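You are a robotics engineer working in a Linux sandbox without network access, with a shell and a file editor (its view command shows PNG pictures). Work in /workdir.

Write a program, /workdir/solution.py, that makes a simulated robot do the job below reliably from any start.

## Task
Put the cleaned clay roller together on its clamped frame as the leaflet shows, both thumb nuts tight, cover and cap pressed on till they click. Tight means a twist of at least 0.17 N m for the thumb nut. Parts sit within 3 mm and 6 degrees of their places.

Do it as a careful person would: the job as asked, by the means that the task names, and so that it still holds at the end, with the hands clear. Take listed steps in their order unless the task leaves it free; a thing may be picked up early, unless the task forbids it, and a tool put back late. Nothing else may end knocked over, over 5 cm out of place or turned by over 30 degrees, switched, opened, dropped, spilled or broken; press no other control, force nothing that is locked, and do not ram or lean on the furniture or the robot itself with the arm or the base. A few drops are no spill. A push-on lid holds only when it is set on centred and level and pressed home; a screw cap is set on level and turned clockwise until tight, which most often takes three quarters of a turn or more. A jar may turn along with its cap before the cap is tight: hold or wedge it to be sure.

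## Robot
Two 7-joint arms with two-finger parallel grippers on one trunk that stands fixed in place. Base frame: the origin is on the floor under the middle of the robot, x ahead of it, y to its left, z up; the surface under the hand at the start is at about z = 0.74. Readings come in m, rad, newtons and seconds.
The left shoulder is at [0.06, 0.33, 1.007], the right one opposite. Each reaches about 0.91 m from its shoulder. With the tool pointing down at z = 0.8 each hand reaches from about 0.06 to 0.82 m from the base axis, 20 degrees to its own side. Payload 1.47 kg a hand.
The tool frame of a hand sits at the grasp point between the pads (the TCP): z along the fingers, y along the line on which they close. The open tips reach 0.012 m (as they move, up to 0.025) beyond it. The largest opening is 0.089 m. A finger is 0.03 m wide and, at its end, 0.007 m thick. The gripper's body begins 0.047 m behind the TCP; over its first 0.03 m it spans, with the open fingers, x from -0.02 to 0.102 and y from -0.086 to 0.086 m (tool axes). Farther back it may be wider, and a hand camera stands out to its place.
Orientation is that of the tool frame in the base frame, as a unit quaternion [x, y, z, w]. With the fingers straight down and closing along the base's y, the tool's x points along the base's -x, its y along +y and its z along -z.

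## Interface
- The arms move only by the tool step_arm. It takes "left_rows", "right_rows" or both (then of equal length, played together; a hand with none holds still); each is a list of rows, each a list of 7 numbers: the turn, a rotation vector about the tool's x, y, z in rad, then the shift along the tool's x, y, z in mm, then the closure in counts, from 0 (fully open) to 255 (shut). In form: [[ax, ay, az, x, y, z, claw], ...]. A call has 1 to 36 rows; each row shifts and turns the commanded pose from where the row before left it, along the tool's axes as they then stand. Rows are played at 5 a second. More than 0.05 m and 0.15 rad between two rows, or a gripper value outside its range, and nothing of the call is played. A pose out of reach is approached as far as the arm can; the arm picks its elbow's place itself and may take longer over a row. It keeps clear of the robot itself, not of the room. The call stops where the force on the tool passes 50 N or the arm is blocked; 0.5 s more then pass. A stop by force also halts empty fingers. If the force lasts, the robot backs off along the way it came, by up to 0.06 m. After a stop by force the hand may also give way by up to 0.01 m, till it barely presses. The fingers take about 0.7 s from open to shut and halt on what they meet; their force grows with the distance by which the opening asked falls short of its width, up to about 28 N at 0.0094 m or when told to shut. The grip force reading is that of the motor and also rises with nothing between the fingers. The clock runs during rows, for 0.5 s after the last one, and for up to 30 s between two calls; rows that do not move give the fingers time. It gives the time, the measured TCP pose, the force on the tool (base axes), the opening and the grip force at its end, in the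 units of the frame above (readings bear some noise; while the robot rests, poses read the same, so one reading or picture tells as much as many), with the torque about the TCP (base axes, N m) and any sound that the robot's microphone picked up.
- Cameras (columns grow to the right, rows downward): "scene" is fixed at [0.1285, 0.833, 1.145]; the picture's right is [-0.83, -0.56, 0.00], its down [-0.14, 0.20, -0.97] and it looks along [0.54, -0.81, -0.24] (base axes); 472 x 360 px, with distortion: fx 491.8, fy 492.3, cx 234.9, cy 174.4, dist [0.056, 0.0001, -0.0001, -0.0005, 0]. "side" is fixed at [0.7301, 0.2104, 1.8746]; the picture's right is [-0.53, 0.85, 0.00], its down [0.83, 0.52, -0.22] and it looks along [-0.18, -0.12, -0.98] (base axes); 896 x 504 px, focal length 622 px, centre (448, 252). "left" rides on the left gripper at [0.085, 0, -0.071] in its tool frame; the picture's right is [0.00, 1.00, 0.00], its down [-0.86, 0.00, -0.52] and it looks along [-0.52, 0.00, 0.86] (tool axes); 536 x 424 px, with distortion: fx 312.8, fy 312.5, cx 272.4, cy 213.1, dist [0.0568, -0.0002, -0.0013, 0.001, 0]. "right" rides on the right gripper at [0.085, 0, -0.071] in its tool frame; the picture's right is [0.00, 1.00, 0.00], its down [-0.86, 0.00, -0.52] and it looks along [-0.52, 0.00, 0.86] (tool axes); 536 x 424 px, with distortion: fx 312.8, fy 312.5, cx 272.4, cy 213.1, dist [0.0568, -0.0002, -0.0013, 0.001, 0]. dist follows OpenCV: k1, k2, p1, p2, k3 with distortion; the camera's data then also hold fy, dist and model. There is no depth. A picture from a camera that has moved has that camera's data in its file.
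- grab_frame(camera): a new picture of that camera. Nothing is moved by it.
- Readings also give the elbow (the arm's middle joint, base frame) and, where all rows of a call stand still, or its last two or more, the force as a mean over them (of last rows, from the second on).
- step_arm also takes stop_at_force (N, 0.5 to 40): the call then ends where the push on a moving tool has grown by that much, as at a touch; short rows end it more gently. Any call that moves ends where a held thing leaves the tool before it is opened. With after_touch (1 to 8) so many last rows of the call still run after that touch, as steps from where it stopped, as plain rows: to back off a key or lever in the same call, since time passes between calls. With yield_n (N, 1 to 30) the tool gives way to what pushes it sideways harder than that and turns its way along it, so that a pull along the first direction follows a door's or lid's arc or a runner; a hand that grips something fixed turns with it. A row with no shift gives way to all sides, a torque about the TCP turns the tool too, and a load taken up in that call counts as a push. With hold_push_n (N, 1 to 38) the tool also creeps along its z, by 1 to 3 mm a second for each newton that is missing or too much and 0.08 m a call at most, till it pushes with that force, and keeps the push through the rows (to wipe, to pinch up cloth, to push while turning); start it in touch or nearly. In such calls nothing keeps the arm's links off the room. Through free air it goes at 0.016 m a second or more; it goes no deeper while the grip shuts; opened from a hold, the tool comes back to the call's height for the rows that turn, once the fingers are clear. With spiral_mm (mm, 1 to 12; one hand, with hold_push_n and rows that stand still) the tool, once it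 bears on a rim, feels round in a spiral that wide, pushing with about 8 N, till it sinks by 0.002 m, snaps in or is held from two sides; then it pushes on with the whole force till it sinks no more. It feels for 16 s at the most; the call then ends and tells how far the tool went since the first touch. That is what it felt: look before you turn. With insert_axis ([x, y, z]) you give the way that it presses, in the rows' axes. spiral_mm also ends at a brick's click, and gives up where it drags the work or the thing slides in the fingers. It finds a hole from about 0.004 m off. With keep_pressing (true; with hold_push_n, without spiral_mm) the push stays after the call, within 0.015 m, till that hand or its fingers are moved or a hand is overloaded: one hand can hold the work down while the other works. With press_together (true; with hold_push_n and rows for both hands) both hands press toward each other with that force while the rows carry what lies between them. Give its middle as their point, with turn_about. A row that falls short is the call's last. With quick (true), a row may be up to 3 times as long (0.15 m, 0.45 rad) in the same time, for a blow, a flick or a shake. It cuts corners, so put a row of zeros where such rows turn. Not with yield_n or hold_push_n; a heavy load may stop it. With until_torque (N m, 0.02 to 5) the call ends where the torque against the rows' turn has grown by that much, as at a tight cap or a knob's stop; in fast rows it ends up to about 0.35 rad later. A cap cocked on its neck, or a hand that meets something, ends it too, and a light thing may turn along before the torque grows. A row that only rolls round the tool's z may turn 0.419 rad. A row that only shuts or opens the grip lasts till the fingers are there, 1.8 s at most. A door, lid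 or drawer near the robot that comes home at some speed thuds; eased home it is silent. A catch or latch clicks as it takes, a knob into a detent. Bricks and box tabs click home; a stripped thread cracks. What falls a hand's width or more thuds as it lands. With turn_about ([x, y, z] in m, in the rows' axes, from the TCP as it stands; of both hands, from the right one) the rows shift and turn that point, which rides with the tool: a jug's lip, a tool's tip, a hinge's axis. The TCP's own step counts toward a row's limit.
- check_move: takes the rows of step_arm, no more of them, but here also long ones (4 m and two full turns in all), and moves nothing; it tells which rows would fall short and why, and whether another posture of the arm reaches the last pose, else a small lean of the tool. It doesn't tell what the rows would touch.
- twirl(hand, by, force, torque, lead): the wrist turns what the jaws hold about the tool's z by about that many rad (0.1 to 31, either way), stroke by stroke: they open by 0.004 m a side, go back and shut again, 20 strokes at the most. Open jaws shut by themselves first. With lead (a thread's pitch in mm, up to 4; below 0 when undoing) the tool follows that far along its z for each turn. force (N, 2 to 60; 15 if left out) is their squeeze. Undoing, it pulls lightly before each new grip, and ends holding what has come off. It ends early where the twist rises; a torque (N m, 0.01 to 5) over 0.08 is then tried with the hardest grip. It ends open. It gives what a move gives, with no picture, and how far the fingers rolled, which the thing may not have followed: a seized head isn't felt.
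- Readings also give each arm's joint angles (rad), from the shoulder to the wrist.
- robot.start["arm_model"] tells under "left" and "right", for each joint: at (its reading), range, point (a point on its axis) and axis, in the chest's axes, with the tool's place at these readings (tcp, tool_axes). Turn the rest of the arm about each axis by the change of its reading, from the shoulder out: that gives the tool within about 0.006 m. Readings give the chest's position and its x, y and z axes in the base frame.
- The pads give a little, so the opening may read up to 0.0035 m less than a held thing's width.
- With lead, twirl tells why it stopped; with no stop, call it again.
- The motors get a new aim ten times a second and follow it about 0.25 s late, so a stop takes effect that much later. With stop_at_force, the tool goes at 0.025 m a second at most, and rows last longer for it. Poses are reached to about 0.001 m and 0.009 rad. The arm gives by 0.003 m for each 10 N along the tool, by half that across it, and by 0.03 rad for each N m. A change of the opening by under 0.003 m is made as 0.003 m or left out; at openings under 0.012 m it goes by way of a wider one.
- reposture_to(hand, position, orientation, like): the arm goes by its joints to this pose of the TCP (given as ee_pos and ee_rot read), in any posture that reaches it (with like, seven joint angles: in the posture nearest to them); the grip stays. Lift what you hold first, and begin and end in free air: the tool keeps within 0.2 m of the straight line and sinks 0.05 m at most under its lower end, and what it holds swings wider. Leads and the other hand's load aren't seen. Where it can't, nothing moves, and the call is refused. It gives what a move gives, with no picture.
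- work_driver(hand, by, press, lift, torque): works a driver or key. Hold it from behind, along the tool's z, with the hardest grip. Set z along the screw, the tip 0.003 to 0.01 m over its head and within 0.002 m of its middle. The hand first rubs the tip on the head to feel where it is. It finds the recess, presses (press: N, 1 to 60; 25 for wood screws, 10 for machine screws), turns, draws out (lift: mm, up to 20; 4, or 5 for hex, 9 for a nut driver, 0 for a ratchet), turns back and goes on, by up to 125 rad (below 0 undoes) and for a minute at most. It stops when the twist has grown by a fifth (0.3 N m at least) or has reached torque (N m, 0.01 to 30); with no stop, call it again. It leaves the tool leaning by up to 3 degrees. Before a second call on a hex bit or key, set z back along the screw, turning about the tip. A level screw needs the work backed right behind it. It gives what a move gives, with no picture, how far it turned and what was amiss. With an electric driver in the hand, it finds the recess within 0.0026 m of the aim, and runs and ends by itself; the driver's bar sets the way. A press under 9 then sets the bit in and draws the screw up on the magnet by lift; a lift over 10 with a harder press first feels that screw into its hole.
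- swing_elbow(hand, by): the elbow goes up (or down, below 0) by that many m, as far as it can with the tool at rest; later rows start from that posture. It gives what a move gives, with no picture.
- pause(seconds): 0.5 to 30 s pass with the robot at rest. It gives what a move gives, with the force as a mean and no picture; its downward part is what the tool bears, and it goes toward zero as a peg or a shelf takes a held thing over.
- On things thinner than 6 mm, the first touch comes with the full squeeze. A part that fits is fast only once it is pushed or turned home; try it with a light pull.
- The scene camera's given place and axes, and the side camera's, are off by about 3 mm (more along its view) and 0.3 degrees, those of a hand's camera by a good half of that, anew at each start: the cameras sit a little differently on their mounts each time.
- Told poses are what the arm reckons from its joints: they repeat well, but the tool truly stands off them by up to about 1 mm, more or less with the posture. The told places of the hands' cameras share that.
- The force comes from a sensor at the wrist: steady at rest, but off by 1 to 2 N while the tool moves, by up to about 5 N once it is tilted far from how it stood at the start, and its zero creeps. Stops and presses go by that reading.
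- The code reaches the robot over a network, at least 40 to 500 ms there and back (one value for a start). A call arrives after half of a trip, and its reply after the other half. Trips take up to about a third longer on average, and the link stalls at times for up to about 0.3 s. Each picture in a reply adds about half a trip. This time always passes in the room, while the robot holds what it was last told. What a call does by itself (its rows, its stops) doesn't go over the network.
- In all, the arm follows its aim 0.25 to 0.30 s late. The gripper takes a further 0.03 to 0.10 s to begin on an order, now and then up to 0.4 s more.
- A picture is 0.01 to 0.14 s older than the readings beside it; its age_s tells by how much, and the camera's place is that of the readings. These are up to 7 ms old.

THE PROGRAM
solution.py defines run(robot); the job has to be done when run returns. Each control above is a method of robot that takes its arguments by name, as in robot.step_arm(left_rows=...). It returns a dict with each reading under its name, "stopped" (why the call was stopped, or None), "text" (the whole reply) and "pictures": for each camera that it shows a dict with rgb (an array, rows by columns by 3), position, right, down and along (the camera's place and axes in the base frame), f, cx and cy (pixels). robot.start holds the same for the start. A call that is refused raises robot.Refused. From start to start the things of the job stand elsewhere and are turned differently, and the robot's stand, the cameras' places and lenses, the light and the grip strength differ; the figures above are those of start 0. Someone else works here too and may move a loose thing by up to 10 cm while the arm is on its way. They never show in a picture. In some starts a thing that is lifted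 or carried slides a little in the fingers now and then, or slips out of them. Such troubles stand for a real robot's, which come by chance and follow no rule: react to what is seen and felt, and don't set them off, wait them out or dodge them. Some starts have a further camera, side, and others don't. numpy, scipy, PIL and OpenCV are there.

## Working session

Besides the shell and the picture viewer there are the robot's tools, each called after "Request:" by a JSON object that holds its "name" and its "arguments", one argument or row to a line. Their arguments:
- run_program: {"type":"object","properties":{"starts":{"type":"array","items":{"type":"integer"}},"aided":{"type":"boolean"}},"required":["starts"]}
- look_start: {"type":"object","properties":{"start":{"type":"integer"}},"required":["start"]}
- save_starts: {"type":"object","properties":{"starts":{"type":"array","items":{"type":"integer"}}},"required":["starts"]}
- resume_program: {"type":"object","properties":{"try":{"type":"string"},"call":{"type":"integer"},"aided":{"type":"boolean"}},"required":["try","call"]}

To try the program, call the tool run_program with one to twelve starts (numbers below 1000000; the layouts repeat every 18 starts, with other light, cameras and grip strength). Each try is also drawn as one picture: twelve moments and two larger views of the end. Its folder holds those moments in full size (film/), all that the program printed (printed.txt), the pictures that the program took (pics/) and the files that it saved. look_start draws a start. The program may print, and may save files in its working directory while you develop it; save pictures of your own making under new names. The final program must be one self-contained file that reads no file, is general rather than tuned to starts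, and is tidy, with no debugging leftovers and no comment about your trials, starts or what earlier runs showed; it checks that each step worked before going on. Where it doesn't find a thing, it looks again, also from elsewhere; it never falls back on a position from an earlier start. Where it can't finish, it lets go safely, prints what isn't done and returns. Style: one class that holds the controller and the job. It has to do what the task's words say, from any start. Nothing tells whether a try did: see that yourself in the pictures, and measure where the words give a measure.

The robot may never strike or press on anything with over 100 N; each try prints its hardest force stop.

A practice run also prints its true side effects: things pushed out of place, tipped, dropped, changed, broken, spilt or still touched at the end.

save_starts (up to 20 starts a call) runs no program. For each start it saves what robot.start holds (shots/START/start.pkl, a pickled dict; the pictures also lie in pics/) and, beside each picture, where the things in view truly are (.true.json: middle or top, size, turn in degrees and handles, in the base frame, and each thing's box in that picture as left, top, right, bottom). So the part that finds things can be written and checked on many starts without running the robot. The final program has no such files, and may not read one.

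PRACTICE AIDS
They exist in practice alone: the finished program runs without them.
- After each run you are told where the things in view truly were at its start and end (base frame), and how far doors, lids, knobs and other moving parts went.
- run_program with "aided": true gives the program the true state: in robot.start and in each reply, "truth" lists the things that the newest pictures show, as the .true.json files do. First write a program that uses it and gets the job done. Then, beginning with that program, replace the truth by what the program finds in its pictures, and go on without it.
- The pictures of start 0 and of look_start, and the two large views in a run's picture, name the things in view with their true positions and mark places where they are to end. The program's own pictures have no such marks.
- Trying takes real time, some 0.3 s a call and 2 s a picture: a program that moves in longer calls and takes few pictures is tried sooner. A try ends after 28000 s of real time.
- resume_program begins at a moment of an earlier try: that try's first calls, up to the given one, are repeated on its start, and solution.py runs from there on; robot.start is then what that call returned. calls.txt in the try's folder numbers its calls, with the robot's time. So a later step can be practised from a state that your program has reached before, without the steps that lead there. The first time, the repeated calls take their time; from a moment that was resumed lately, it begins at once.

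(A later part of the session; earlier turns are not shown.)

```bash
cd /workdir; ls runs | tail -30; cat dev_log.py | head -80; grep -h -i "scrut" runs/02[0-4]*/printed.txt | head -80
```

```text
021_start302
021_start304
021_start305
021_start306
021_start307
021_start308
022_start300
022_start302
022_start304
022_start305
022_start308
022_start310
022_start311
023_start400
023_start401
023_start402
023_start403
023_start404
023_start405
023_start406
023_start407
023_start408
024_start320
024_start321
024_start322
024_start323
024_start324
024_start325
024_start326
024_start327
def _wrap_fn(name,show):
    f=globals()[name]
    def g(*a,**k):
        r=f(*a,**k)
        if _DEPTH[0] and _DEPTH[0][-1] in _SHOW.get(name,()): log('     ',name,show(a,k,r))
        return r
    globals()[name]=g
_DEPTH=[[]]; _SHOW={'examine':('recheck',),'fit':('inspect_load','is_seated','install'),'weigh':('scrutinise','recheck')}
def _rel(a,k,r):
    ax=k.get('axes',np.eye(3)); pv=k.get('pivot'); pv=a[0].centre if pv is None else pv
    d=(apply(r[0],pv)-apply(a[1],pv))@ax; w=np.degrees(Rotation.from_matrix(r[0][:3,:3]@a[1][:3,:3].T).as_rotvec())@ax
    return f'{a[0].name} {r[1]:.2f} d{d} w{w}'
_wrap_fn('examine',lambda a,k,r:f'{r[0]:.2f} {apply(r[1],a[0].centre)} yaw {heading(r[1]):.0f} lean {lean(r[1]):.0f}')
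_wrap_fn('weigh',lambda a,k,r:f'{r:.2f} {apply(a[1],a[0].centre)} yaw {heading(a[1]):.0f} lean {lean(a[1]):.0f}')
_wrap_fn('fit',_rel)
def _truth_of(job,model,pose):
    c=[t for t in job.robot.truth or [] if NAMES.get(t['name']) is model]
    if not c: return 'no truth'
    t=min(c,key=lambda t:np.linalg.norm(np.array(t['centre'])*1000-apply(pose,model.centre)))
    e=apply(pose,model.centre)-np.array(t['centre'])*1000
    return f"ERR {e} yaw {wrapped(heading(pose)-t['yaw'],model.symmetry or 360) if model.symmetry else 0:.1f} lean {lean(pose):.1f} true tilt {t['tilt']} foot {t['foot_top_z'][0]*1000-740:.0f}"
DROPS=globals().get('DROPS',0.0)
STOP_MIN=globals().get('STOP_MIN',600)
class Abort(Exception): pass
class Dev(RollerAssembly):
    drop_in=None
    def __init__(self,robot):
        super().__init__(robot); self.t0=time.time()
        self.seed=[int(abs(robot.start['right_ee_pos'][1])*1e4),int(robot.start['pictures']['left']['f']*100)]; rng=np.random.default_rng(self.seed)
        self.long=DROPS and rng.random()<LONG_SHARE
        if DROPS and not self.long and rng.random()<0.5:
            for k in (2,3): a=15*int(rng.integers(-3,4)); LEAFLET[k].seat=LEAFLET[k].seat@turn(Z,a); log('YAW',k,a)
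        log('MODE long',self.long)
    def search(self,thing):
        if DROPS and thing.hunts>=2: raise Abort('hunts')
        super().search(thing)
    def advance(self,*a,**k):
        if time.time()-self.t0>STOP_MIN*60: raise Abort('time')
        super().advance(*a,**k)
    def accomplish(self,step):
        k=LEAFLET.index(step); rng=self.rng=np.random.default_rng([k,*self.seed])
        if self.long and k>6: raise Abort('long mode done')
        self.drop_in=bool(rng.random()<DROPS*(1.3*(2<=k<=6) if self.long else 0.4 if k<2 else k>6))
        super().accomplish(step)
    def play(self,hand,poses,**options):
        if self.drop_in and self.loads[hand] and _DEPTH[0][-1]=='carry' and len(poses)>8 and not options:
            self.drop_in=False; k=int(self.rng.integers(1,min(len(poses)-3,19)))
            rows=rows_along([self.tool(hand),*poses[:k+3]],255)
            for r in rows[k:]: r[6]=int(max((OPEN-self.loads[hand].width-16)/0.35,0))
            log('  INJECT drop at',poses[k][:3,3]); reply=dict(self.call('step_arm',**{hand+'_rows':rows})); self.call('pause',seconds=0.6); self.set_opening(hand,0)
            reply['stopped']='dropped'; return reply
        return super().play(hand,poses,**options)
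def _wrap(name,before=None,after=None):
    f=getattr(Dev,name)
    def g(self,*a,**k):
        _DEPTH[0].append(name); t0=time.time()
        if before: before(self,*a,**k)
        try: r=f(self,*a,**k)
        except Setback as e: log('  !!',name,e); raise
        finally: _DEPTH[0].pop()
        if after: after(self,r,time.time()-t0,*a,**k)
        return r
    setattr(Dev,name,g)
def _state(s):
    return dict(things=[(t.model.name,t.pose,t.state) for t in s.things],clutter=s.clutter,bare=s.bare,greys=dict(s.greys),mounts=dict(s.mounts),frames=dict(s.frames))
_STATES=[]
def _tag(s,part,step,direct=True):
    s.robot.tag=step.model.name; log('=====',LEAFLET.index(step),step.model.name,part.state,'t',s.readings['clock'],'adv',len(_STATES),time.strftime('%H:%M'))
    d=_state(s); d.update(part=s.things.index(part),step=LEAFLET.index(step),shot=len(s.robot.out),bare=None if _STATES else s.bare); _STATES.append(d)
_wrap('advance',_tag); _wrap('carry')
_wrap('plan',after=lambda s,r,dt,part,*a,**k:log('  plan',r.hand,f'{r.cost:.1f}','final' if r.final else f'stop {r.target[:3,3]} lean {[round(lean(q.pose)) for q in r.route[1:-1]]}','w',r.width,'tilt',[round(180-lean(q@r.grasp)) for q in (part.pose,r.target)],'yaw',[round(heading(q@r.grasp)) for q in (part.pose,r.target)],'tip',apply(r.grasp,(0,0,tip_reach(r.width))).round(1),f'{dt:.0f}s') if r else log('  !! plan none'))
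_wrap('recheck',after=lambda s,r,dt,part,shot:log('  recheck',_truth_of(s,part.model,part.pose)))
_wrap('scrutinise',after=lambda s,r,dt,part:log('  scrutiny',part.model.name,part.state,apply(part.pose,part.model.centre),_truth_of(s,part.model,part.pose),f'{dt:.0f}s'))
def _load(s,r,dt,hand,**k): p=s.loads[hand]; log('  inhand',_truth_of(s,p.model,r.tool@inverse(p.grasp)))
_wrap('inspect_load',after=_load); _wrap('pick'); _wrap('drag_out'); _wrap('screw_tight')
_wrap('touch',after=lambda s,r,dt,*a,**k:log('  touch',r,'tilt',180-lean(s.tool(r[0]))))
_wrap('install'); _wrap('search',after=lambda s,r,dt,t:log('  found',t.model.name,t.pose[:3,3],_truth_of(s,t.model,t.pose),f'{dt:.0f}s'))
_wrap('lower',after=lambda s,r,dt,*a,**k:log(f'  lower left {r:.1f}'))
_wrap('is_seated',after=lambda s,r,dt,hand,part,step,seat:log('  seated',r,(inverse(seat)@part.pose)[:3,3],in_frame(s,part.pose),_truth_of(s,part.model,part.pose)))
_wrap('survey',after=lambda s,r,dt:log('survey',f'{dt:.0f}s',[(t.model.name,t.state if t.pose is None else t.pose[:3,3].round().tolist()) for t in s.things],len(s.clutter)))
```

```bash
cd /workdir; cat src/q_job.py src/p_handle.py
```

```text
    # ------------------------------------------------------------ the job

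    def spare(self, step):
        """The parts for this step that aren't fitted yet."""
        return [thing for thing in self.things if thing.model is step.model and thing.state != 'fixed']

    def take_on(self, part, step, direct):
        """Does what comes next for a part: finds it, looks closer, frees it, or takes it one leg further."""
        if part.state == 'lost':
            self.search(part)
        if part.state == 'doubtful':
            self.scrutinise(part)
            if direct and (part.fast or not step.fixing) and at_seat(part.model, part.pose, part.seats[0]):
                part.state = 'fixed'
            return
        leg = self.plan(part, step, direct)
        if leg:
            self.pick(part, leg)
            if leg.final:
                self.install(part, step, leg)
            else:
                self.set_down(leg.hand, leg.target)
                part.pose, part.state = leg.rest, 'seen' if lean(leg.target) < 5 else 'doubtful'
        elif part.state == 'certain':
            self.drag_out(part)
        else:
            part.state = 'doubtful'

    def advance(self, part, step, direct=True):
        try:
            self.take_on(part, step, direct)
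        except (Setback, self.robot.Refused) as trouble:
            print(f'The {step.model.name} needs another try: {trouble}.')
            self.free_hands()

    def fetch_early(self):
        """Brings forward the parts that the growing roller would wall in."""
        for step in LEAFLET:
            for part in self.spare(step):
                for _ in range(10):
                    if part.pose is None or not self.gets_walled_in(part, step):
                        break
                    self.advance(part, step, direct=False)

    def accomplish(self, step):
        seat, self.mishaps = self.frame.pose @ step.seat, []
        part = min(self.spare(step), key=lambda thing: np.inf if thing.pose is None else distance(thing.pose, seat))
        part.seats = [seat]
        for _ in range(40):
            self.advance(part, step)
            if part.state == 'fixed':
                return
            if part.hunts > 2 and part.state == 'lost':
                break
        raise Setback(f'the {step.model.name} could not be fitted')

    def work(self):
        done = 0
        try:
            self.survey()
            self.fetch_early()
            for step in LEAFLET:
                self.accomplish(step)
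                done += 1
            print('The clay roller is put together.')
        except (Setback, self.robot.Refused) as trouble:
            print(f'Stopped: {trouble}. Not fitted:', ', '.join(step.model.name for step in LEAFLET[done:]))
        for hand in HANDS:
            with contextlib.suppress(Setback, self.robot.Refused):
                self.withdraw(hand)


def run(robot):
    RollerAssembly(robot).work()

    # ------------------------------------------------------------ handling

    def recheck(self, part, shots):
        """Settles a part's pose from close by; a part that has moved or gone calls for a new plan."""
        model, others, expected, certain = part.model, self.others(part), part.pose, part.state == 'certain'
        if certain:
            pose = fit(model, expected, shots, (1, 1, 0.3, 0.5, 0.5, 0.5), others=others)[0]
            score = weigh(model, pose, shots[-1:], others)
        else:
            score, pose = best_of(examine(model, expected, shots[-1:], others, reach) for reach in (0, 5))
            pose = examine(model, pose, shots, others, 0)[1]
        area = self.table & vicinity(model, expected, 110)
        found = locate(model, shots[-1:], others, model.stances, area) if score < SURE else []
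        rivals = [(merit, place) for merit, place in found if apart(model, place, expected) > 12 * certain
                  and merit > max(score + (0.15 if certain or place[:3, 2] @ pose[:3, 2] > 0 else 0.05), LIKELY)]
        if rivals or score < DOUBTFUL and not certain:
            part.pose, part.state = best_of(rivals)[1] if rivals else expected, 'doubtful'
            raise Setback('it is not where it was seen')
        if score > DOUBTFUL:
            part.pose = pose
        if apart(model, part.pose, expected) > 8 or angle_between(part.pose, expected) > 14:
            part.state = 'doubtful' if lean(part.pose) > 20 and not certain else part.state
            raise Setback('it lies otherwise than planned')

    def pick(self, part, leg):
        hand, model = leg.hand, part.model
        self.ready_fingers(hand, leg.width + SLACK)
        goal = part.pose @ leg.grasp
        hover = max(HOVER, apply(part.pose, model.cloud)[:, 2].max() + 40 - goal[2, 3])
        self.travel(hand, shift(z=hover) @ goal, then=[goal])
        shots = [self.snap(hand)]
        self.recheck(part, shots)
        self.glide(hand, shift(z=25) @ part.pose @ leg.grasp, stride=10, stop_at_force=7)
        shots.append(self.snap(hand))
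        self.recheck(part, shots)
        goal = part.pose @ leg.grasp
        if (slack_of(self.shoulders[hand], shift(z=HOVER) @ goal) < 4
                or hand_room(goal, leg.width + SNUG, self.obstacles(part), 0.5) is None):
            raise Setback('it lies otherwise than planned')
        part.state, part.fast = 'doubtful', False
        self.settle(hand, shift(z=22) @ goal)
        if self.lower(hand, goal[2, 3]) > 2:
            raise self.mishap(hand, goal, 'the fingers met something beside it')
        self.settle(hand, goal, 0.6)
        offset = apply(inverse(self.tool(hand)), goal[:3, 3]) * (1, 0, 1)
        self.set_opening(hand, 0)
        if not -4 < self.opening(hand) - leg.width < 2:
            self.set_opening(hand, leg.width + SLACK)
            raise self.mishap(hand, goal, 'the fingers missed it')
        part.grasp, part.width, part.state = leg.grasp @ shift(*-offset), self.opening(hand), 'held'
        self.loads[hand] = part
        self.inspect_load(hand, carried=False)
        part.first_grasp = part.grasp
        self.rise(hand, 40)

    def holding(self, hand):
        return bool(self.loads[hand]) and self.claws[hand] > 250 and self.opening(hand) > 3

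    def inspect_load(self, hand, carried=True):
        """Sees how the part sits in the fingers, and gives the picture. As long as it stands, its height
        is known; once it has been carried, it can only have slid up or down, or have swung."""
        part = self.loads[hand]
        shifted = abs(self.opening(hand) - part.width) > 2
        if shifted:
            self.call('pause', seconds=1)
        if not self.holding(hand):
            raise Setback('it has slipped out')
        model, shot = part.model, self.snap(hand)
        pose, pivot, across = shot.tool @ inverse(part.grasp), part.grasp[:3, 3], shot.tool[:3, 1]
        level = unit(np.cross(across, Z))
        axes = np.c_[level, across, np.cross(level, across)]
        turns = (0.3, 1.2, 0.3) + 3 * bool(model.symmetry) * np.abs(pose[:3, 2] @ axes)
        spread = (0.3, 0.3, 1.5, *turns) if carried else (1.5, 0.5, 0.3, *turns)
        starts = [pose] * carried
        if carried and model.weight and lean(part.pose) > 45:
            starts += [nudged(pose, np.r_[0 * Z, swing * across], shot.tool[:3, 3]) for swing in (-45, -25, 25, 45)]
        starts = [polish(model, start, [shot], (1, 0, 10, 0, 14, 0), axes=axes, pivot=pivot) for start in starts]
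        if shifted:
            starts += [start for start in (shift(z=-drop) @ pose for drop in range(3, 90, 3))
                       if fills(model, inverse(start) @ shot.tool, shot.opening)]
        if model is GEAR:
            starts += [pose @ turn(Z, yaw) for yaw in (-14, -7, 7, 14)]
        fits = [fit(model, start, [shot], spread, axes=axes, pivot=pivot) for start in (pose, *starts)]
        pose = max(fits, key=lambda pair: pair[1] + 0.08 * (pair is fits[0])
                   + fills(model, inverse(pair[0]) @ shot.tool, shot.opening))[0]
        part.grasp, part.width = inverse(pose) @ shot.tool, self.opening(hand)
        return shot

    def carry(self, hand, pose, height):
        """Takes the load to that height over a pose, making up for any slide, and gives a picture from there."""
        part = self.loads[hand]
        for attempt in range(3):
            if abs(self.opening(hand) - part.width) > 2:
                self.inspect_load(hand)
            try:
                self.travel(hand, shift(z=height) @ pose @ part.grasp, then=[pose @ part.grasp])
            except Setback:
                if attempt == 2:
                    raise
            shot = self.inspect_load(hand)
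            if distance(self.tool(hand), shift(z=height) @ pose @ part.grasp) < 15:
                return shot
        raise Setback('it keeps sliding')

    def release(self, hand):
        """Opens the fingers clear of the part's widest place near them, as far as there is room, and draws back."""
        part, tool, cloud = self.loads[hand], self.tool(hand), self.obstacles()
        near = cropped(apply(inverse(part.grasp), part.model.cloud), (-16, -25, -60),
                       (16, 25, tip_reach(part.width) + 3))
        wide = max(2 * np.abs(near[:, 1]).max(initial=0) + 7, part.width + SLACK + 1)
        self.set_opening(hand, next((opening for opening in np.arange(wide, part.width + SNUG, -1.5)
                                     if hand_room(tool, opening, cloud, 1) is not None), part.width + SNUG))
        part.pose, part.state, self.loads[hand] = tool @ inverse(part.grasp), 'doubtful', None
        self.rise(hand, 35)

    def set_down(self, hand, pose):
        part = self.loads[hand]
        self.carry(hand, pose, 45)
        goal = pose @ part.grasp
        self.settle(hand, shift(z=22) @ goal)
        if self.lower(hand, goal[2, 3] - 3, force=4) > 9:
            self.push(hand, 10, [self.tool(hand)] * 3, spiral_mm=6)
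            self.lower(hand, goal[2, 3] - 3, force=4)
        self.release(hand)
        part.pose = pose

    def touch(self, part, spot, ways=((0, np.zeros(3)),)):
        """Sets the shut fingers on that spot of a part. Gives the hand, and the best of these ways to go on."""
        hand, tool, way = self.fingertip(part, spot, ways)
        self.ready_fingers(hand, 0)
        self.travel(hand, shift(z=35) @ tool, then=[tool, shift(*way) @ tool])
        self.settle(hand, shift(z=12) @ tool)
        if not 1 < self.lower(hand, tool[2, 3] - 9, force=4) < 15:
            raise Setback('the fingers did not come down on it')
        return hand, way

    def drag_out(self, part):
        """Slides a low part that can't be held where it lies toward the open, under the fingertips."""
        points, part.state = apply(part.pose, part.model.cloud), 'doubtful'
        if np.ptp(points[:, 2]) > 45:
            raise self.give_up_on(part, 'it is out of reach')
        top = points[points[:, 2] > points[:, 2].max() - 1.5]
        hand, way = self.touch(part, top.mean(0), self.ways_out(part))
        self.glide(hand, shift(*way) @ self.tool(hand), stride=5, stop_at_force=12)
        self.rise(hand, 35)
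        part.pose = shift(*0.7 * way) @ part.pose

    def free_hands(self):
        """Puts back what the hands hold, or notes that it has been lost."""
        for hand, part in self.loads.items():
            if self.holding(hand):
                with contextlib.suppress(Setback, self.robot.Refused):
                    self.set_down(hand, part.pose)
            if self.loads[hand]:
                if self.holding(hand):
                    self.lower(hand, TABLE)
                self.release(hand)
                part.state = 'lost'

    # ------------------------------------------------------------ fitting

    def slide_in(self, hand, step, seat):
        """Lowers the part onto its seat, feeling for the way where it catches. Tells whether it got there,
        which takes a touch at the right height, with or without the slide that the part was seen to make."""
        part = self.loads[hand]
        self.settle(hand, shift(z=step.entry + 4) @ seat @ part.grasp)
        low, high = sorted((seat @ grasp)[2, 3] + UNSCREWED * (step.fixing == 'thread')
                           for grasp in (part.grasp, part.first_grasp))
        for attempt in range(5):
            if attempt % 2:
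                self.push(hand, 12, [self.tool(hand)] * 3, spiral_mm=3 + attempt // 2)
            elif attempt and step.model.symmetry and step.model is not PLATE:
                tool, axis = self.tool(hand), (self.tool(hand) @ inverse(part.grasp))[:3, 3]
                swing = 12 * attempt if step.model is not COVER else 4
                self.push(hand, 6, [nudged(tool, np.r_[0, 0, 0, 0, 0, swing * np.sin(phase)], axis)
                                    for phase in np.linspace(0, 2 * np.pi, 36)])
            if not self.holding(hand):
                break
            left = self.lower(hand, low - 8)
            if self.tool(hand)[2, 3] < high + 2.3:
                return left > 3
        return False

    def screw_tight(self, hand):
        """Turns the nut down until it is tight; one that binds on its way is taken off again."""
        self.push(hand, 6)
        rolled = 0.0
        for _ in range(6):
            text = self.call('twirl', hand=hand, by=31, force=20, torque=0.24, lead=1.25)['text']
            rolled += float(re.search(r'rolled: (\S+)', text)[1])
            if 'torque asked for' in text:
                break
        else:
            return False
        if rolled < THREAD_TURNS:
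            for _ in range(int(rolled / 15) + 2):
                self.call('twirl', hand=hand, by=-31, force=40, torque=0.6, lead=-1.25)
                if self.opening(hand) < self.loads[hand].width + 3:
                    self.inspect_load(hand)
                    raise Setback('it binds on the thread')
        return rolled >= THREAD_TURNS

    def click_home(self, hand, clicks):
        """Presses ever harder, and tells whether the click was heard."""
        for force in (16, 24, 32):
            if self.clicks == clicks:
                self.push(hand, force)
        self.rise(hand, 4)
        return self.clicks > clicks

    def is_seated(self, hand, part, step, seat):
        """Looks whether the part sits where it belongs."""
        model, shot = part.model, self.snap(hand)
        others = neighbours(model, seat, self.others(part))
        spread = (1, 1, 0.7, 1, 1, 3 if model.symmetry else 0)
        fits = [fit(model, shift(z=z) @ seat, [shot], spread, others=others) for z in (0, 4, 8, step.entry)]
        part.pose, support = max(fits, key=lambda pair: pair[1] + 0.06 * (pair is fits[0]))
        return at_seat(model, part.pose, seat) and credit(model, part.pose, [shot], support, others) > 0.2

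    def install(self, part, step, leg):
        """Takes the held part to its seat, makes it fast, lets go and checks it."""
        hand, place, clicks = leg.hand, inverse(self.frame.pose) @ leg.target, self.clicks
        for _ in range(3):
            shot = self.carry(hand, self.frames[hand] @ place, step.entry + 22)
            seat = fit(FRAME, self.frames[hand], [shot], (1, 1, 0.3, 0.1, 0.1, 0.15),
                       others=[*self.others(self.frame), (part.model, shot.tool @ inverse(part.grasp))])[0] @ place
            if self.slide_in(hand, step, seat):
                break
        else:
            raise self.mishap(hand, seat @ part.grasp, 'it does not go in')
        if step.fixing == 'push':
            self.push(hand, 10)
        part.fast = (self.click_home(hand, clicks) if step.fixing == 'click'
                     else self.screw_tight(hand) if step.fixing == 'thread' else True)
        self.release(hand)
        seated = self.is_seated(hand, part, step, seat)
        if step.fixing == 'click' and not part.fast and distance(part.pose, seat) < 6:
            spot = apply(part.pose, (0, 7 * (part.model is COVER), part.model.high[2]))
            part.fast = self.click_home(self.touch(part, spot)[0], clicks)
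        if not part.fast or not seated and step.fixing not in ('click', 'thread'):
            raise Setback('it does not seem to be home')
        part.pose, part.state = self.frame.pose @ place, 'fixed'
```

```bash
cd /workdir; cat lg.sh; cat sm.sh; ls runs/024_start327 runs/024_start323; for r in runs/02[0-4]_start*; do f=$r/log.txt; [ -f $f ] || f=$r/printed.txt; grep -h -B1 "scrutiny\|!! scrutinise" $f 2>/dev/null | grep -v "^--" | cut -c1-170 | sed "s#^#${r#runs/} #"; done | head -150
```

```text
#!/bin/bash
# compact log view: lg.sh run [from-pattern] [lines]
sed -n "/${2:-.}/,\$p" runs/$1/log.txt | grep -v -E " snap |^#[0-9]+  (left|right)_rows=[0-9]+ t=[^|]*$" | sed -E 's/insert_axis=\[[^]]*\] //; s/stopped in row [0-9]+ \((left|right) hand\): //; s/the force on the tool changed by as much as was asked/TOUCH/; s/; the commanded pose[^|]*//; s/(left|right)_rows=/r/; s/stop_at_force/saf/; s/ T \[[^]]*\]//; s/  +/ /g' | cut -c1-260 | head -${3:-60}
#!/bin/bash
# one line per run: setbacks and insertion trouble
for r in runs/$1_*; do python3 - $r <<'P'
import sys,re
L=open(sys.argv[1]+'/log.txt').read().split('\n'); out=[]; cur=''
for l in L:
    if l.startswith('====='): cur=l.split()[1]
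    elif '!!' in l and ' install ' not in l or '!! install' in l and not (out and out[-1].endswith(l.split('install ')[1][-18:])): out.append(cur+':'+l.split(None,2)[2][-18:])
    elif 'spiral_mm' in l: out.append(cur+':spiral')
    elif 'hold_push_n=6' in l and '_rows=36' in l: out.append(cur+':wiggle')
    elif 'thud' in l: out.append(cur+':THUD')
    elif 'seated False' in l: out.append(cur+':unseated')
    elif 'Traceback' in l: out.append('CRASH')
    if 'passed' in l or 'blocked' in l: out.append(cur+':FORCE')
print(sys.argv[1][5:],f'last={cur}',*out)
P
done
runs/024_start323:
calls.txt
film
film.png
log.txt
pics
printed.txt
shots.pkl
solution.py
states.pkl

runs/024_start327:
calls.txt
film
film.png
log.txt
pics
printed.txt
shots.pkl
solution.py
states.pkl
020_start198       weigh 0.13 [451.12 210.18 746.25] yaw 0 lean 6
020_start198   scrutiny side plate certain [449.71 213.36 745.8 ] no truth 29s
020_start199       weigh 0.21 [409.63 191.24 749.36] yaw 2 lean 171
020_start199   scrutiny thumb nut certain [408.92 189.9  748.03] no truth 32s
020_start199       weigh 0.17 [501.61 -16.92 740.75] yaw -116 lean 169
020_start199   scrutiny gear certain [502.4  -16.94 747.91] no truth 45s
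020_start201       weigh 0.20 [546.28  -1.76 750.34] yaw -9 lean 177
020_start201   scrutiny bush certain [547.11  -3.02 748.53] no truth 55s
020_start201       weigh 0.06 [666.41 -93.07 789.53] yaw 89 lean 80
020_start201   scrutiny short roller certain [656.52 -56.48 835.09] no truth 45s
020_start202       weigh 0.28 [604.6   -9.02 768.19] yaw 43 lean 166
020_start202   scrutiny bush certain [606.82  -8.06 768.65] no truth 52s
020_start203       weigh 0.49 [ 428.81 -144.15  748.18] yaw 77 lean 1
020_start203   scrutiny thumb nut certain [ 428.78 -144.23  748.12] no truth 44s
020_start205       weigh 0.22 [559.94 101.79 747.33] yaw -19 lean 17
020_start205   scrutiny bush certain [558.29 100.82 748.54] no truth 49s
020_start205       weigh 0.14 [ 342.48 -118.35  743.64] yaw 2 lean 5
020_start205   scrutiny bush certain [ 341.86 -118.19  748.98] no truth 42s
020_start206       weigh 0.25 [ 753.56 -205.62  752.93] yaw -178 lean 7
020_start206   scrutiny side plate certain [ 750.65 -205.7   754.49] no truth 26s
020_start206       weigh 0.30 [675.2  155.92 747.46] yaw 4 lean 167
020_start206   scrutiny thumb nut certain [674.2  154.36 747.73] no truth 45s
020_start208       weigh 0.47 [550.5   27.7  750.35] yaw -23 lean 9
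020_start208   scrutiny cap certain [550.07  28.55 748.58] no truth 36s
020_start208       weigh 0.43 [484.77  12.16 748.68] yaw -177 lean 81
020_start208   scrutiny cap certain [484.26  10.42 749.4 ] no truth 33s
020_start208       weigh 0.52 [485.99  16.36 745.98] yaw -9 lean 179
020_start208   scrutiny cap certain [485.98  16.37 748.69] no truth 34s
021_start300       weigh 0.11 [ 666.43 -246.57  750.67] yaw -170 lean 66
021_start300   !! scrutinise a closer look does not show it
021_start301       weigh 0.37 [423.07 418.42 748.22] yaw 19 lean 8
021_start301   scrutiny bush certain [423.28 417.03 748.61] ERR [1.28 0.03 0.61] yaw 0.0 lean 0.2 true tilt 0 foot 0 47s
021_start301       weigh 0.12 [403.58 368.09 770.54] yaw -9 lean 85
021_start301   !! scrutinise a closer look does not show it
021_start301       weigh 0.34 [631.46 426.21 751.92] yaw 29 lean 90
021_start301   scrutiny long roller certain [613.73 459.57 751.34] ERR [0.73 0.57 0.34] yaw -0.1 lean 90.1 true tilt 90 foot -1 40s
021_start301       weigh 0.23 [605.81 133.87 825.08] yaw -135 lean 25
021_start301   scrutiny spacer tube certain [524.22 356.24 814.63] ERR [ 0.22  0.24 -0.37] yaw 0.0 lean 0.2 true tilt 0 foot 21 34s
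021_start301       weigh 0.71 [488.63 378.55 769.41] yaw 41 lean 90
021_start301   scrutiny spacer tube certain [488.64 378.52 769.05] ERR [0.64 0.52 0.05] yaw 0.0 lean 90.5 true tilt 90 foot 21 33s
021_start301       weigh 0.32 [ 685.7  -198.95  758.  ] yaw 75 lean 1
021_start301   scrutiny side plate certain [ 686.6  -194.08  758.65] ERR [ 0.6  -0.08  0.65] yaw -0.2 lean 0.4 true tilt 0 foot 12 34s
021_start304       weigh 0.23 [717.07 -34.01 746.12] yaw -5 lean 13
021_start304   scrutiny bush certain [717.91 -33.43 748.52] ERR [0.91 0.57 0.52] yaw 0.0 lean 179.8 true tilt 180 foot 0 43s
021_start305       weigh 0.20 [615.94 206.36 758.94] yaw -87 lean 90
021_start305   scrutiny long roller certain [682.4  340.67 829.69] ERR [ 0.4  -0.33 -0.31] yaw -4.5 lean 0.3 true tilt 0 foot 6 42s
021_start306       weigh 0.15 [684.61 111.91 744.28] yaw -172 lean 95
021_start306   scrutiny short roller certain [684.93 111.39 750.93] ERR [-0.07  0.39 -0.07] yaw 0.2 lean 89.7 true tilt 90 foot -4 612s
021_start306       weigh 0.73 [387.54 220.83 748.1 ] yaw 49 lean 90
021_start306   scrutiny spacer tube certain [387.48 220.88 748.24] ERR [-0.52 -0.12  0.24] yaw 0.0 lean 90.3 true tilt 90 foot -2 35s
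021_start306       weigh 0.14 [585.08 177.44 761.72] yaw -32 lean 92
021_start306   scrutiny spacer tube certain [609.12 215.77 794.27] ERR [ 0.12 -0.23  0.27] yaw 0.0 lean 0.2 true tilt 0 foot 0 30s
021_start306       weigh 0.66 [ 782.07 -186.29  746.31] yaw 163 lean 0
021_start306   scrutiny side plate certain [ 782.07 -186.29  745.96] ERR [ 1.07  0.71 -0.04] yaw -0.3 lean 0.0 true tilt 0 foot 0 32s
021_start306       weigh 0.14 [435.49 175.83 746.76] yaw 7 lean 6
021_start306   scrutiny side plate certain [434.14 179.29 745.94] ERR [ 0.14  0.29 -0.06] yaw -0.2 lean 0.2 true tilt 0 foot 0 34s
021_start307       weigh 0.19 [704.14 177.26 751.04] yaw 6 lean 165
021_start307   scrutiny bush certain [703.88 177.74 748.54] ERR [-0.12 -1.26  0.54] yaw 0.0 lean 0.1 true tilt 0 foot 0 41s
021_start307       weigh 0.32 [496.87 120.12 751.76] yaw -173 lean 90
021_start307   scrutiny long roller certain [501.17  81.73 751.35] ERR [-0.83 -0.27  0.35] yaw -0.5 lean 90.1 true tilt 90 foot -3 616s
021_start307       weigh 0.24 [613.58  42.54 846.98] yaw -109 lean 20
021_start307   scrutiny short roller certain [490.55 353.81 817.99] ERR [-0.45 -0.19 -0.01] yaw -5.1 lean 0.4 true tilt 0 foot 6 31s
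021_start307       weigh 0.23 [621.09  44.88 846.77] yaw -90 lean 20
021_start307   scrutiny short roller certain [491.18 353.65 818.09] ERR [ 0.18 -0.35  0.09] yaw 0.6 lean 0.2 true tilt 0 foot 6 36s
021_start307       weigh 0.43 [472.01 164.17 747.05] yaw -75 lean 89
021_start307   scrutiny spacer tube doubtful [472.39 163.86 748.8 ] ERR [ 0.39 -0.14  0.8 ] yaw 0.0 lean 89.4 true tilt 90 foot -2 31s
021_start307       weigh 0.69 [472.14 164.23 748.45] yaw -76 lean 90
021_start307   scrutiny spacer tube certain [472.16 164.19 748.28] ERR [0.16 0.19 0.28] yaw 0.0 lean 90.0 true tilt 90 foot -2 40s
021_start307       weigh 0.73 [ 474.59 -133.87  747.96] yaw 0 lean 90
021_start307   scrutiny spacer tube certain [ 474.61 -133.87  748.03] ERR [0.61 0.13 0.03] yaw 0.0 lean 89.5 true tilt 90 foot -3 33s
021_start307       weigh 0.29 [599.06 155.31 835.4 ] yaw 7 lean 29
021_start307   scrutiny spacer tube certain [488.38 326.53 814.63] ERR [ 0.38 -0.47 -0.37] yaw 0.0 lean 0.2 true tilt 0 foot 21 31s
021_start308       weigh 0.16 [778.38 183.22 741.04] yaw 4 lean 26
021_start308   scrutiny bush certain [777.69 184.38 748.61] ERR [ 0.69 -1.62  0.61] yaw 0.0 lean 179.8 true tilt 180 foot 0 43s
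021_start308       weigh 0.18 [503.82 236.97 738.3 ] yaw -3 lean 8
021_start308   scrutiny bush certain [504.92 237.5  748.41] ERR [ 0.92 -0.5   0.41] yaw 0.0 lean 179.9 true tilt 180 foot 0 37s
021_start308       weigh 0.48 [506.37 243.83 749.01] yaw 5 lean 71
021_start308   scrutiny bush certain [506.49 243.54 749.04] ERR [ 0.49 -0.46  0.04] yaw 0.0 lean 73.7 true tilt 75 foot -6 38s
021_start308       weigh 0.39 [715.02 329.06 772.17] yaw 106 lean 90
021_start308   scrutiny long roller certain [678.43 318.42 771.89] ERR [ 1.43 -1.58 -0.11] yaw -0.2 lean 90.2 true tilt 90 foot 17 33s
021_start308       weigh 0.45 [733.46 262.46 750.84] yaw 176 lean 90
021_start308   scrutiny short roller certain [732.32 247.32 750.95] ERR [ 1.32 -1.68 -0.05] yaw -0.1 lean 90.0 true tilt 90 foot -4 36s
021_start308       weigh 0.09 [621.25 400.89 755.07] yaw 19 lean 87
021_start308   !! scrutinise a closer look does not show it
021_start308       weigh 0.28 [819.94  90.2  750.23] yaw 12 lean 88
021_start308   scrutiny short roller certain [836.62   0.86 751.64] ERR [  96.62 -425.14  -81.36] yaw -13.6 lean 89.2 true tilt 0 foot 21 36s
022_start300       weigh 0.08 [419.55  72.95 749.4 ] yaw -16 lean 9
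022_start300   !! scrutinise a closer look does not show it
022_start300       weigh 0.31 [340.94 116.67 747.56] yaw -127 lean 12
022_start300   scrutiny bush certain [339.75 117.49 748.4 ] ERR [-0.25  0.49  0.4 ] yaw 0.0 lean 0.0 true tilt 0 foot 0 52s
022_start300       weigh 0.16 [367.72  75.66 749.21] yaw 15 lean 176
022_start300   scrutiny bush certain [367.79  76.21 748.37] ERR [-0.21  0.21  0.37] yaw 0.0 lean 0.1 true tilt 0 foot 0 47s
022_start300       weigh 0.17 [363.76  51.9  751.56] yaw 109 lean 87
022_start300   scrutiny long roller certain [373.53  60.85 751.2 ] ERR [ 0.53 -0.15  0.2 ] yaw 0.0 lean 89.8 true tilt 90 foot -2 42s
022_start300       weigh 0.10 [405.86 275.74 784.21] yaw 55 lean 69
022_start300   scrutiny short roller certain [482.23 224.18 818.03] ERR [ 0.23 -0.82  0.03] yaw 16.7 lean 0.3 true tilt 0 foot 6 36s
022_start300       weigh 0.01 [ 372.79 -187.17  738.83] yaw 88 lean 16
022_start300   scrutiny side plate certain [ 375.67 -127.85  745.92] ERR [-0.33  0.15 -0.08] yaw 0.3 lean 0.2 true tilt 0 foot 0 31s
022_start302       weigh 0.23 [648.93  86.91 830.14] yaw -83 lean 13
022_start302   scrutiny spacer tube certain [630.37 362.68 814.72] ERR [-0.63 -0.32 -0.28] yaw 0.0 lean 0.1 true tilt 0 foot 21 36s
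022_start302       weigh 0.20 [ 551.73 -291.75  746.58] yaw 152 lean 3
022_start302   scrutiny side plate certain [ 547.31 -290.05  745.76] ERR [-0.69 -0.05 -0.24] yaw -0.2 lean 0.2 true tilt 0 foot 0 31s
022_start302       weigh 0.19 [ 556.77 -265.18  745.91] yaw 156 lean 3
022_start302   scrutiny side plate certain [ 551.65 -262.77  745.74] ERR [-0.35  0.23 -0.26] yaw -0.4 lean 0.2 true tilt 0 foot 0 29s
022_start304       weigh 0.23 [ 609.96 -209.21  824.38] yaw -65 lean 11
022_start304   scrutiny short roller certain [632.   111.83 817.87] ERR [ 1.    0.83 -0.13] yaw 6.5 lean 0.1 true tilt 0 foot 6 35s
022_start304       weigh 0.21 [ 336.72 -205.42  741.99] yaw -1 lean 88
022_start304   !! scrutinise a closer look does not show it
022_start304       weigh 0.14 [ 611.62 -150.67  826.81] yaw -20 lean 14
022_start304   scrutiny spacer tube certain [535.94 184.71 815.03] ERR [-0.06 -0.29  0.03] yaw 0.0 lean 0.1 true tilt 0 foot 21 43s
022_start304       weigh 0.05 [592.9   77.94 769.68] yaw -31 lean 78
022_start304   scrutiny spacer tube certain [624.73 133.57 814.62] ERR [-0.27  0.57 -0.38] yaw 0.0 lean 0.2 true tilt 0 foot 21 31s
022_start304       weigh 0.28 [ 738.32 -501.81  752.85] yaw 108 lean 7
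022_start304   scrutiny side plate certain [ 736.91 -498.12  754.01] ERR [ 0.91 -0.12 -0.99] yaw 0.5 lean 6.8 true tilt 6 foot 0 26s
022_start305       weigh 0.20 [517.15 187.04 742.62] yaw 126 lean 91
022_start305   scrutiny long roller certain [488.29 171.8  750.9 ] ERR [ 0.29  0.8  -0.1 ] yaw 0.7 lean 89.7 true tilt 90 foot -2 33s
022_start305       weigh 0.17 [613.55  90.92 787.07] yaw -1 lean 91
022_start305   scrutiny short roller certain [657.72  42.94 835.  ] ERR [-0.28 -0.06 -0.  ] yaw 27.2 lean 0.2 true tilt 0 foot 23 40s
022_start305       weigh 0.20 [656.8   88.05 833.64] yaw -94 lean 10
022_start305   scrutiny spacer tube certain [683.88 376.82 814.34] ERR [-0.12  0.82 -0.66] yaw 0.0 lean 0.1 true tilt 0 foot 21 31s
022_start305       weigh 0.19 [ 653.9  -199.22  753.52] yaw -120 lean 14
022_start305   scrutiny side plate certain [ 651.57 -204.22  753.78] ERR [0.57 0.78 0.78] yaw 0.1 lean 14.1 true tilt 14 foot -2 38s
022_start308       weigh 0.40 [726.05 339.18 771.79] yaw 110 lean 90
022_start308   scrutiny long roller certain [690.16 326.48 771.99] ERR [ 1.16 -1.52 -0.01] yaw -0.9 lean 89.5 true tilt 90 foot 19 34s
022_start308       weigh 0.16 [763.75 227.46 745.57] yaw -166 lean 95
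022_start308   scrutiny short roller certain [765.13 225.14 751.23] ERR [ 1.13 -1.86  0.23] yaw 0.6 lean 89.9 true tilt 90 foot -4 32s
022_start308       weigh 0.21 [523.44 326.19 749.23] yaw -176 lean 88
022_start308   scrutiny short roller certain [521.04 311.12 750.91] ERR [ 1.04 -0.88 -0.09] yaw 0.0 lean 90.1 true tilt 90 foot -4 31s
022_start308       weigh 0.14 [652.84 271.73 751.53] yaw -171 lean 71
022_start308   !! scrutinise a closer look does not show it
022_start308       weigh 0.74 [650.85 318.31 769.85] yaw 2 lean 91
022_start308   scrutiny spacer tube certain [651.03 318.1  769.15] ERR [ 1.03 -0.9   0.15] yaw 0.0 lean 89.4 true tilt 90 foot 18 32s
022_start308       weigh 0.81 [512.4  220.52 748.5 ] yaw 69 lean 90
022_start308   scrutiny spacer tube certain [512.38 220.48 748.35] ERR [ 0.38 -1.52  0.35] yaw 0.0 lean 90.1 true tilt 90 foot -1 26s
022_start308       weigh 0.21 [ 666.46 -263.4   749.62] yaw -167 lean 2
022_start308   scrutiny side plate certain [ 662.79 -265.36  752.94] ERR [-0.21 -0.36 -0.06] yaw 0.4 lean 7.2 true tilt 8 foot 0 27s
022_start308       weigh 0.16 [ 618.98 -211.03  745.69] yaw 27 lean 0
022_start308   scrutiny side plate certain [ 619.55 -210.47  745.83] ERR [ 0.55 -0.47 -0.17] yaw -0.5 lean 0.2 true tilt 0 foot 0 26s
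022_start310       weigh 0.21 [609.19  -8.97 768.98] yaw -11 lean 166
022_start310   scrutiny bush certain [607.28  -7.59 768.97] ERR [ 0.28  0.41 -1.03] yaw 0.0 lean 0.1 true tilt 0 foot 21 45s
022_start310       weigh 0.31 [ 690.89 -161.66  755.05] yaw -70 lean 14
022_start310   scrutiny side plate certain [ 693.04 -165.41  754.93] ERR [ 0.04 -0.41 -0.07] yaw -0.3 lean 12.7 true tilt 13 foot -2 44s
022_start311       weigh 0.23 [544.36 182.48 750.64] yaw -27 lean 89
022_start311   scrutiny short roller certain [548.23 197.85 750.77] ERR [ 0.23  0.85 -0.23] yaw 0.4 lean 90.1 true tilt 90 foot -3 35s
022_start311       weigh 0.18 [560.19  -2.47 826.96] yaw -65 lean 15
022_start311   scrutiny spacer tube certain [509.11 335.46 814.67] ERR [ 0.11  0.46 -0.33] yaw 0.0 lean 0.1 true tilt 0 foot 21 33s
022_start311       weigh 0.35 [ 608.81 -253.53  756.05] yaw 41 lean 8
022_start311   scrutiny side plate certain [ 611.86 -250.86  756.95] ERR [ 0.86  0.14 -0.05] yaw 0.3 lean 7.5 true tilt 8 foot 1 39s
024_start321       weigh 0.33 [484.66 149.66 742.47] yaw -59 lean 7
024_start321   scrutiny thumb nut certain [484.31 150.35 747.81] ERR [-1.69 -0.65 -0.19] yaw 0.0 lean 179.8 true tilt 180 foot 0 39s
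```

```bash
cd /workdir; cat t_scr.py; grep -n "!! scrutinise" runs/02[0-4]_*/log.txt | cut -c1-140; sed -n '/def make_out/,/^def [a-z]/p' src/f_find.py
```

```text
from dev import *
import time,sys
_cache={}
def raw(run):
    if run not in _cache:
        _cache.clear(); _cache[run]=(pickle.load(open(f'/workdir/runs/{run}/shots.pkl','rb')),pickle.load(open(f'/workdir/runs/{run}/states.pkl','rb')))
    return _cache[run]
MODELS={m.name:m for m in (FRAME,BOARD,SHEET,*[s.model for s in LEAFLET])}
def shots_of(run,idx,st):
    P=raw(run)[0]; out=[]
    for i in idx:
        p=P[i]; h=p['hand']
        bias=np.median([told_cam(q)[:3,3]-(told_tool(q['st'],h)@CAMERA_MOUNT)[:3,3] for q in P[:40] if q['hand']==h],0)
        tool=shift(*-bias)@told_cam(p)@inverse(CAMERA_MOUNT); s=make_shot(p,tool,p['st'][h+'_opening']*1000); s.pose=tool@st['mounts'][h]; s.hand=h; s.raw=p['rgb']; s.truth=p.get('truth')
        s.grey=commonest_shade(shades_of(sample(s.rgb,pixel_grid(s,6))),st['greys'][h]); out.append(s)
    return out
def case(run,adv):
    P,ST=raw(run); st=ST[adv]; end=ST[adv+1]['shot'] if adv+1<len(ST) else len(P)
    name,pose,state=st['things'][st['part']]
    others=[(MODELS[n],p) for k,(n,p,s) in enumerate(st['things']) if k!=st['part'] and s not in('lost','held')]
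    return Record(model=MODELS[name],pose=pose,state=state,others=others,idx=list(range(st['shot'],end)),st=st,after=ST[min(adv+1,len(ST)-1)]['things'][st['part']][1],seat=st['things'][0][1]@LEAFLET[st['step']].seat)
runs/021_start300/log.txt:95:  !! scrutinise a closer look does not show it
runs/021_start301/log.txt:306:  !! scrutinise a closer look does not show it
runs/021_start308/log.txt:667:  !! scrutinise a closer look does not show it
runs/022_start300/log.txt:92:  !! scrutinise a closer look does not show it
runs/022_start304/log.txt:369:  !! scrutinise a closer look does not show it
runs/022_start308/log.txt:521:  !! scrutinise a closer look does not show it
runs/024_start323/log.txt:623:  !! scrutinise a closer look does not show it
runs/024_start323/log.txt:651:  !! scrutinise a closer look does not show it
runs/024_start323/log.txt:679:  !! scrutinise a closer look does not show it
runs/024_start323/log.txt:739:  !! scrutinise a closer look does not show it
runs/024_start323/log.txt:800:  !! scrutinise a closer look does not show it
runs/024_start323/log.txt:871:  !! scrutinise a closer look does not show it
runs/024_start323/log.txt:937:  !! scrutinise a closer look does not show it
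runs/024_start323/log.txt:973:  !! scrutinise a closer look does not show it
runs/024_start323/log.txt:1041:  !! scrutinise a closer look does not show it
runs/024_start327/log.txt:725:  !! scrutinise a closer look does not show it
runs/024_start327/log.txt:1092:  !! scrutinise a closer look does not show it
runs/024_start327/log.txt:1116:  !! scrutinise a closer look does not show it
runs/024_start327/log.txt:1182:  !! scrutinise a closer look does not show it
def make_out(model, guess, seats, shots, others):
    """The likeliest (credit, pose) of a part in close pictures, whether it rests in a stance or lies aslant.
    Of poses with like credits, that one wins which accounts for more edges."""

    def evidence(pair):
        near = neighbours(model, pair[1], others)
        outlines = [in_sight(facing_edges, model, pair[1], shot, near)[3] for shot in shots]
        return pair[0] * np.sum(1 + np.concatenate(outlines)) ** 0.75

    guesses = [guess, *seats] + [flipped(model, guess, X, 180)] * (INVERTED in model.stances)
    found = [examine(model, pose, shots, others, 5) for pose in guesses]
    found += locate(model, shots, others, model.stances, vicinity(model, guess, 50))
    scored = [(weigh(model, pose, shots, others), pose) for _, pose in distinct(model, found, 5)]
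    reach = np.array([5, 5, 8] + [min(700 / model.radius, 35)] * 3)
    for count in (4, 2):
        for _, pose in distinct(model, scored, count):
            near = neighbours(model, pose, others)
            for scale, effort in ((1, 10 - count), (0.6, 3), (0.3, 2)):
                pose = polish(model, pose, shots, scale * reach, near, effort=effort)
            for yaw in model.twins:
                twin = fit(model, flipped(model, pose, Z, yaw), shots, (2, 2, 2, 5, 5, 5), others=near)[0]
                scored.append((0.9 * weigh(model, twin, shots, near), squared(model, twin)))
    return max(scored, key=evidence)


def at_seat(model, pose, seat):
```

```bash
cd /workdir; cat /tmp/d2.py; for r in 024_start323 024_start327 021_start300 021_start301 021_start308 022_start300 022_start304 022_start308; do echo $r; awk '/^=====/{h=$0} /!! scrutinise/{print h}' runs/$r/log.txt; done; nproc; free -g
```

```text
from t_scr import *
run=sys.argv[1]; ims=[]
for adv in map(int,sys.argv[2:]):
    c=case(run,adv); S=shots_of(run,c.idx[-3:],c.st); t0=time.time()
    sc,p=make_out(c.model,c.after,[c.seat],S,c.others); t=truths(S[-1],c.model)
    print(adv,c.model.name,f'{sc:.2f}',apply(p,c.model.centre).round(),round(lean(p)),[(x['centre'],x['tilt']) for x in t],[(round(fit(c.model,p,[s],[.4]*6,(2,1.5),others=c.others)[1],2),round(colour_match(c.model,p,[s],c.others),2),round(shares_seen(c.model,p,[s],c.others)[0],2)) for s in S],f'{time.time()-t0:.0f}s')
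    ims+=[overlay(s,[(c.model,p)],size=250,pad=1.5,label=str(adv),dots=d) for s in S for d in (0,1)]
cv2.imwrite('/tmp/mon.png',np.vstack([np.hstack(ims[k:k+6]) for k in range(0,len(ims),6)])[...,::-1])
024_start323
===== 7 thumb nut lost t 809.0 adv 15 08:59
===== 7 thumb nut lost t 876.6 adv 16 09:06
===== 7 thumb nut lost t 939.1 adv 17 09:07
===== 7 thumb nut lost t 995.3 adv 18 09:09
===== 7 thumb nut lost t 1208.8 adv 19 09:12
===== 7 thumb nut lost t 1429.7 adv 20 09:16
===== 7 thumb nut lost t 1749.9 adv 21 09:21
===== 7 thumb nut lost t 2038.0 adv 22 09:27
===== 7 thumb nut lost t 2171.2 adv 23 09:30
024_start327
===== 10 gear lost t 1127.0 adv 14 09:11
===== 12 crank lost t 1698.8 adv 23 09:21
===== 12 crank lost t 1823.7 adv 24 09:24
===== 12 crank lost t 1875.5 adv 25 09:25
021_start300
===== 0 bush lost t 148.6 adv 1 05:31
021_start301
===== 2 long roller doubtful t 550.6 adv 5 06:07
021_start308
===== 3 short roller lost t 791.7 adv 16 06:12
022_start300
===== 0 bush doubtful t 149.7 adv 1 06:32
022_start304
===== 4 spacer tube doubtful t 433.2 adv 7 06:36
022_start308
===== 4 spacer tube lost t 643.4 adv 12 06:40
2
               total        used        free      shared  buff/cache   available
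Mem:               3           0           3           0           0           3
Swap:              0           0           0
```

```bash
cd /workdir; export OMP_NUM_THREADS=1 PYTHONPATH=.:$PYTHONPATH; (timeout 500 python3 /tmp/d2.py 024_start323 15 16 17 18 19 20 21 22 23 2>&1 | cut -c1-220) & (for a in "024_start327 14" "021_start300 1" "021_start301 5" "021_start308 16" "022_start300 1" "022_start304 7" "022_start308 12"; do echo $a; timeout 200 python3 /tmp/d2.py $a 2>&1 | cut -c1-220; done); wait
```

```text
024_start327 14
14 gear 0.36 [ 834. -256.  750.] 1 [([0.632, -0.057, 0.899], 0), ([0.834, -0.256, 0.748], 0)] [(np.float64(0.44), np.float64(0.76), np.float64(1.01)), (np.float64(0.46), np.float64(0.74), np.float64(1.01)), (np.float64(0
021_start300 1
Traceback (most recent call last):
  File "/tmp/d2.py", line 4, in <module>
    c=case(run,adv); S=shots_of(run,c.idx[-3:],c.st); t0=time.time()
  File "/workdir/t_scr.py", line 18, in case
    P,ST=raw(run); st=ST[adv]; end=ST[adv+1]['shot'] if adv+1<len(ST) else len(P)
         ~~~^^^^^
  File "/workdir/t_scr.py", line 6, in raw
    _cache.clear(); _cache[run]=(pickle.load(open(f'/workdir/runs/{run}/shots.pkl','rb')),pickle.load(open(f'/workdir/runs/{run}/states.pkl','rb')))
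                                             ~~~~^^^^^^^^^^^^^^^^^^^^^^^^^^^^^^^^^^^^^^^
FileNotFoundError: [Errno 2] No such file or directory: '/workdir/runs/021_start300/shots.pkl'
021_start301 5
5 long roller 0.14 [628. 188. 784.] 87 [([0.613, 0.459, 0.751], 90)] [(np.float64(0.17), np.float64(0.38), np.float64(0.83)), (0.0, np.float64(0.0), np.float64(0.01)), (np.float64(0.24), np.float64(0.55), np.float64(0.97
021_start308 16
16 short roller 0.11 [628. 396. 771.] 90 [([0.74, 0.426, 0.833], 0)] [(np.float64(0.1), np.float64(0.51), np.float64(1.01)), (np.float64(0.3), np.float64(0.36), np.float64(1.01)), (np.float64(0.08), np.float64(0.71), np.
022_start300 1
1 bush 0.46 [340. 117. 749.] 1 [([0.34, 0.117, 0.748], 0), ([0.562, 0.279, 0.748], 0)] [(np.float64(0.72), np.float64(0.59), np.float64(1.01)), (np.float64(0.59), np.float64(0.55), np.float64(0.83)), (np.float64(0.72), n
022_start304 7
7 spacer tube 0.12 [ 306. -354.  754.] 97 [([0.636, 0.178, 0.815], 0), ([0.536, 0.185, 0.815], 0)] [(np.float64(0.16), np.float64(0.65), np.float64(0.43)), (np.float64(0.03), np.float64(0.27), np.float64(1.01)), (np.floa
022_start308 12
12 spacer tube 0.22 [653. 265. 766.] 101 [([0.747, 0.492, 0.815], 0), ([0.65, 0.319, 0.769], 90)] [(np.float64(0.46), np.float64(0.57), np.float64(1.0)), (np.float64(0.09), np.float64(0.0), np.float64(0.05)), (np.float64
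15 thumb nut 0.21 [858. 257. 751.] 52 [([0.213, -0.406, 0.013], 90), ([0.457, 0.256, 0.748], 0)] [(np.float64(0.23), np.float64(0.44), np.float64(0.63)), (np.float64(0.39), np.float64(0.39), np.float64(0.64)), (np.float6
16 thumb nut 0.12 [863. 281. 752.] 89 [([0.213, -0.406, 0.013], 90), ([0.457, 0.256, 0.748], 0)] [(np.float64(0.24), np.float64(0.34), np.float64(0.8)), (np.float64(0.27), np.float64(0.29), np.float64(0.83)), (np.float64
17 thumb nut 0.10 [955. 278. 754.] 105 [([0.213, -0.406, 0.013], 90), ([0.457, 0.256, 0.748], 0)] [(np.float64(0.26), np.float64(0.3), np.float64(1.01)), (np.float64(0.11), np.float64(0.09), np.float64(1.01)), (np.float6
18 thumb nut 0.26 [ 536. -626.  754.] 115 [([0.213, -0.406, 0.013], 90), ([0.457, 0.256, 0.748], 0)] [(np.float64(0.48), np.float64(0.49), np.float64(1.01)), (np.float64(0.25), np.float64(0.38), np.float64(1.01)), (np.fl
19 thumb nut 0.19 [856. -61. 751.] 52 [([0.213, -0.406, 0.013], 90), ([0.457, 0.256, 0.748], 0)] [(np.float64(0.22), np.float64(0.55), np.float64(0.69)), (np.float64(0.27), np.float64(0.45), np.float64(0.69)), (np.float6
20 thumb nut 0.32 [857. -40. 752.] 70 [([0.213, -0.406, 0.013], 90), ([0.457, 0.256, 0.748], 0)] [(np.float64(0.43), np.float64(0.6), np.float64(0.67)), (np.float64(0.22), np.float64(0.45), np.float64(0.67)), (np.float64
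21 thumb nut 0.23 [856. -73. 752.] 59 [([0.213, -0.406, 0.013], 90), ([0.457, 0.256, 0.748], 0)] [(np.float64(0.38), np.float64(0.58), np.float64(0.67)), (np.float64(0.39), np.float64(0.57), np.float64(0.67)), (np.float6
22 thumb nut 0.01 [ 905. -201.  754.] 116 [([0.213, -0.406, 0.013], 90), ([0.457, 0.256, 0.748], 0)] [(np.float64(0.02), np.float64(0.2), np.float64(1.01)), (np.float64(0.02), np.float64(0.16), np.float64(1.01)), (np.flo
23 thumb nut 0.33 [857. -40. 752.] 69 [([0.213, -0.406, 0.013], 90), ([0.457, 0.256, 0.748], 0)] [(np.float64(0.41), np.float64(0.59), np.float64(0.66)), (np.float64(0.62), np.float64(0.58), np.float64(0.66)), (np.float6
```

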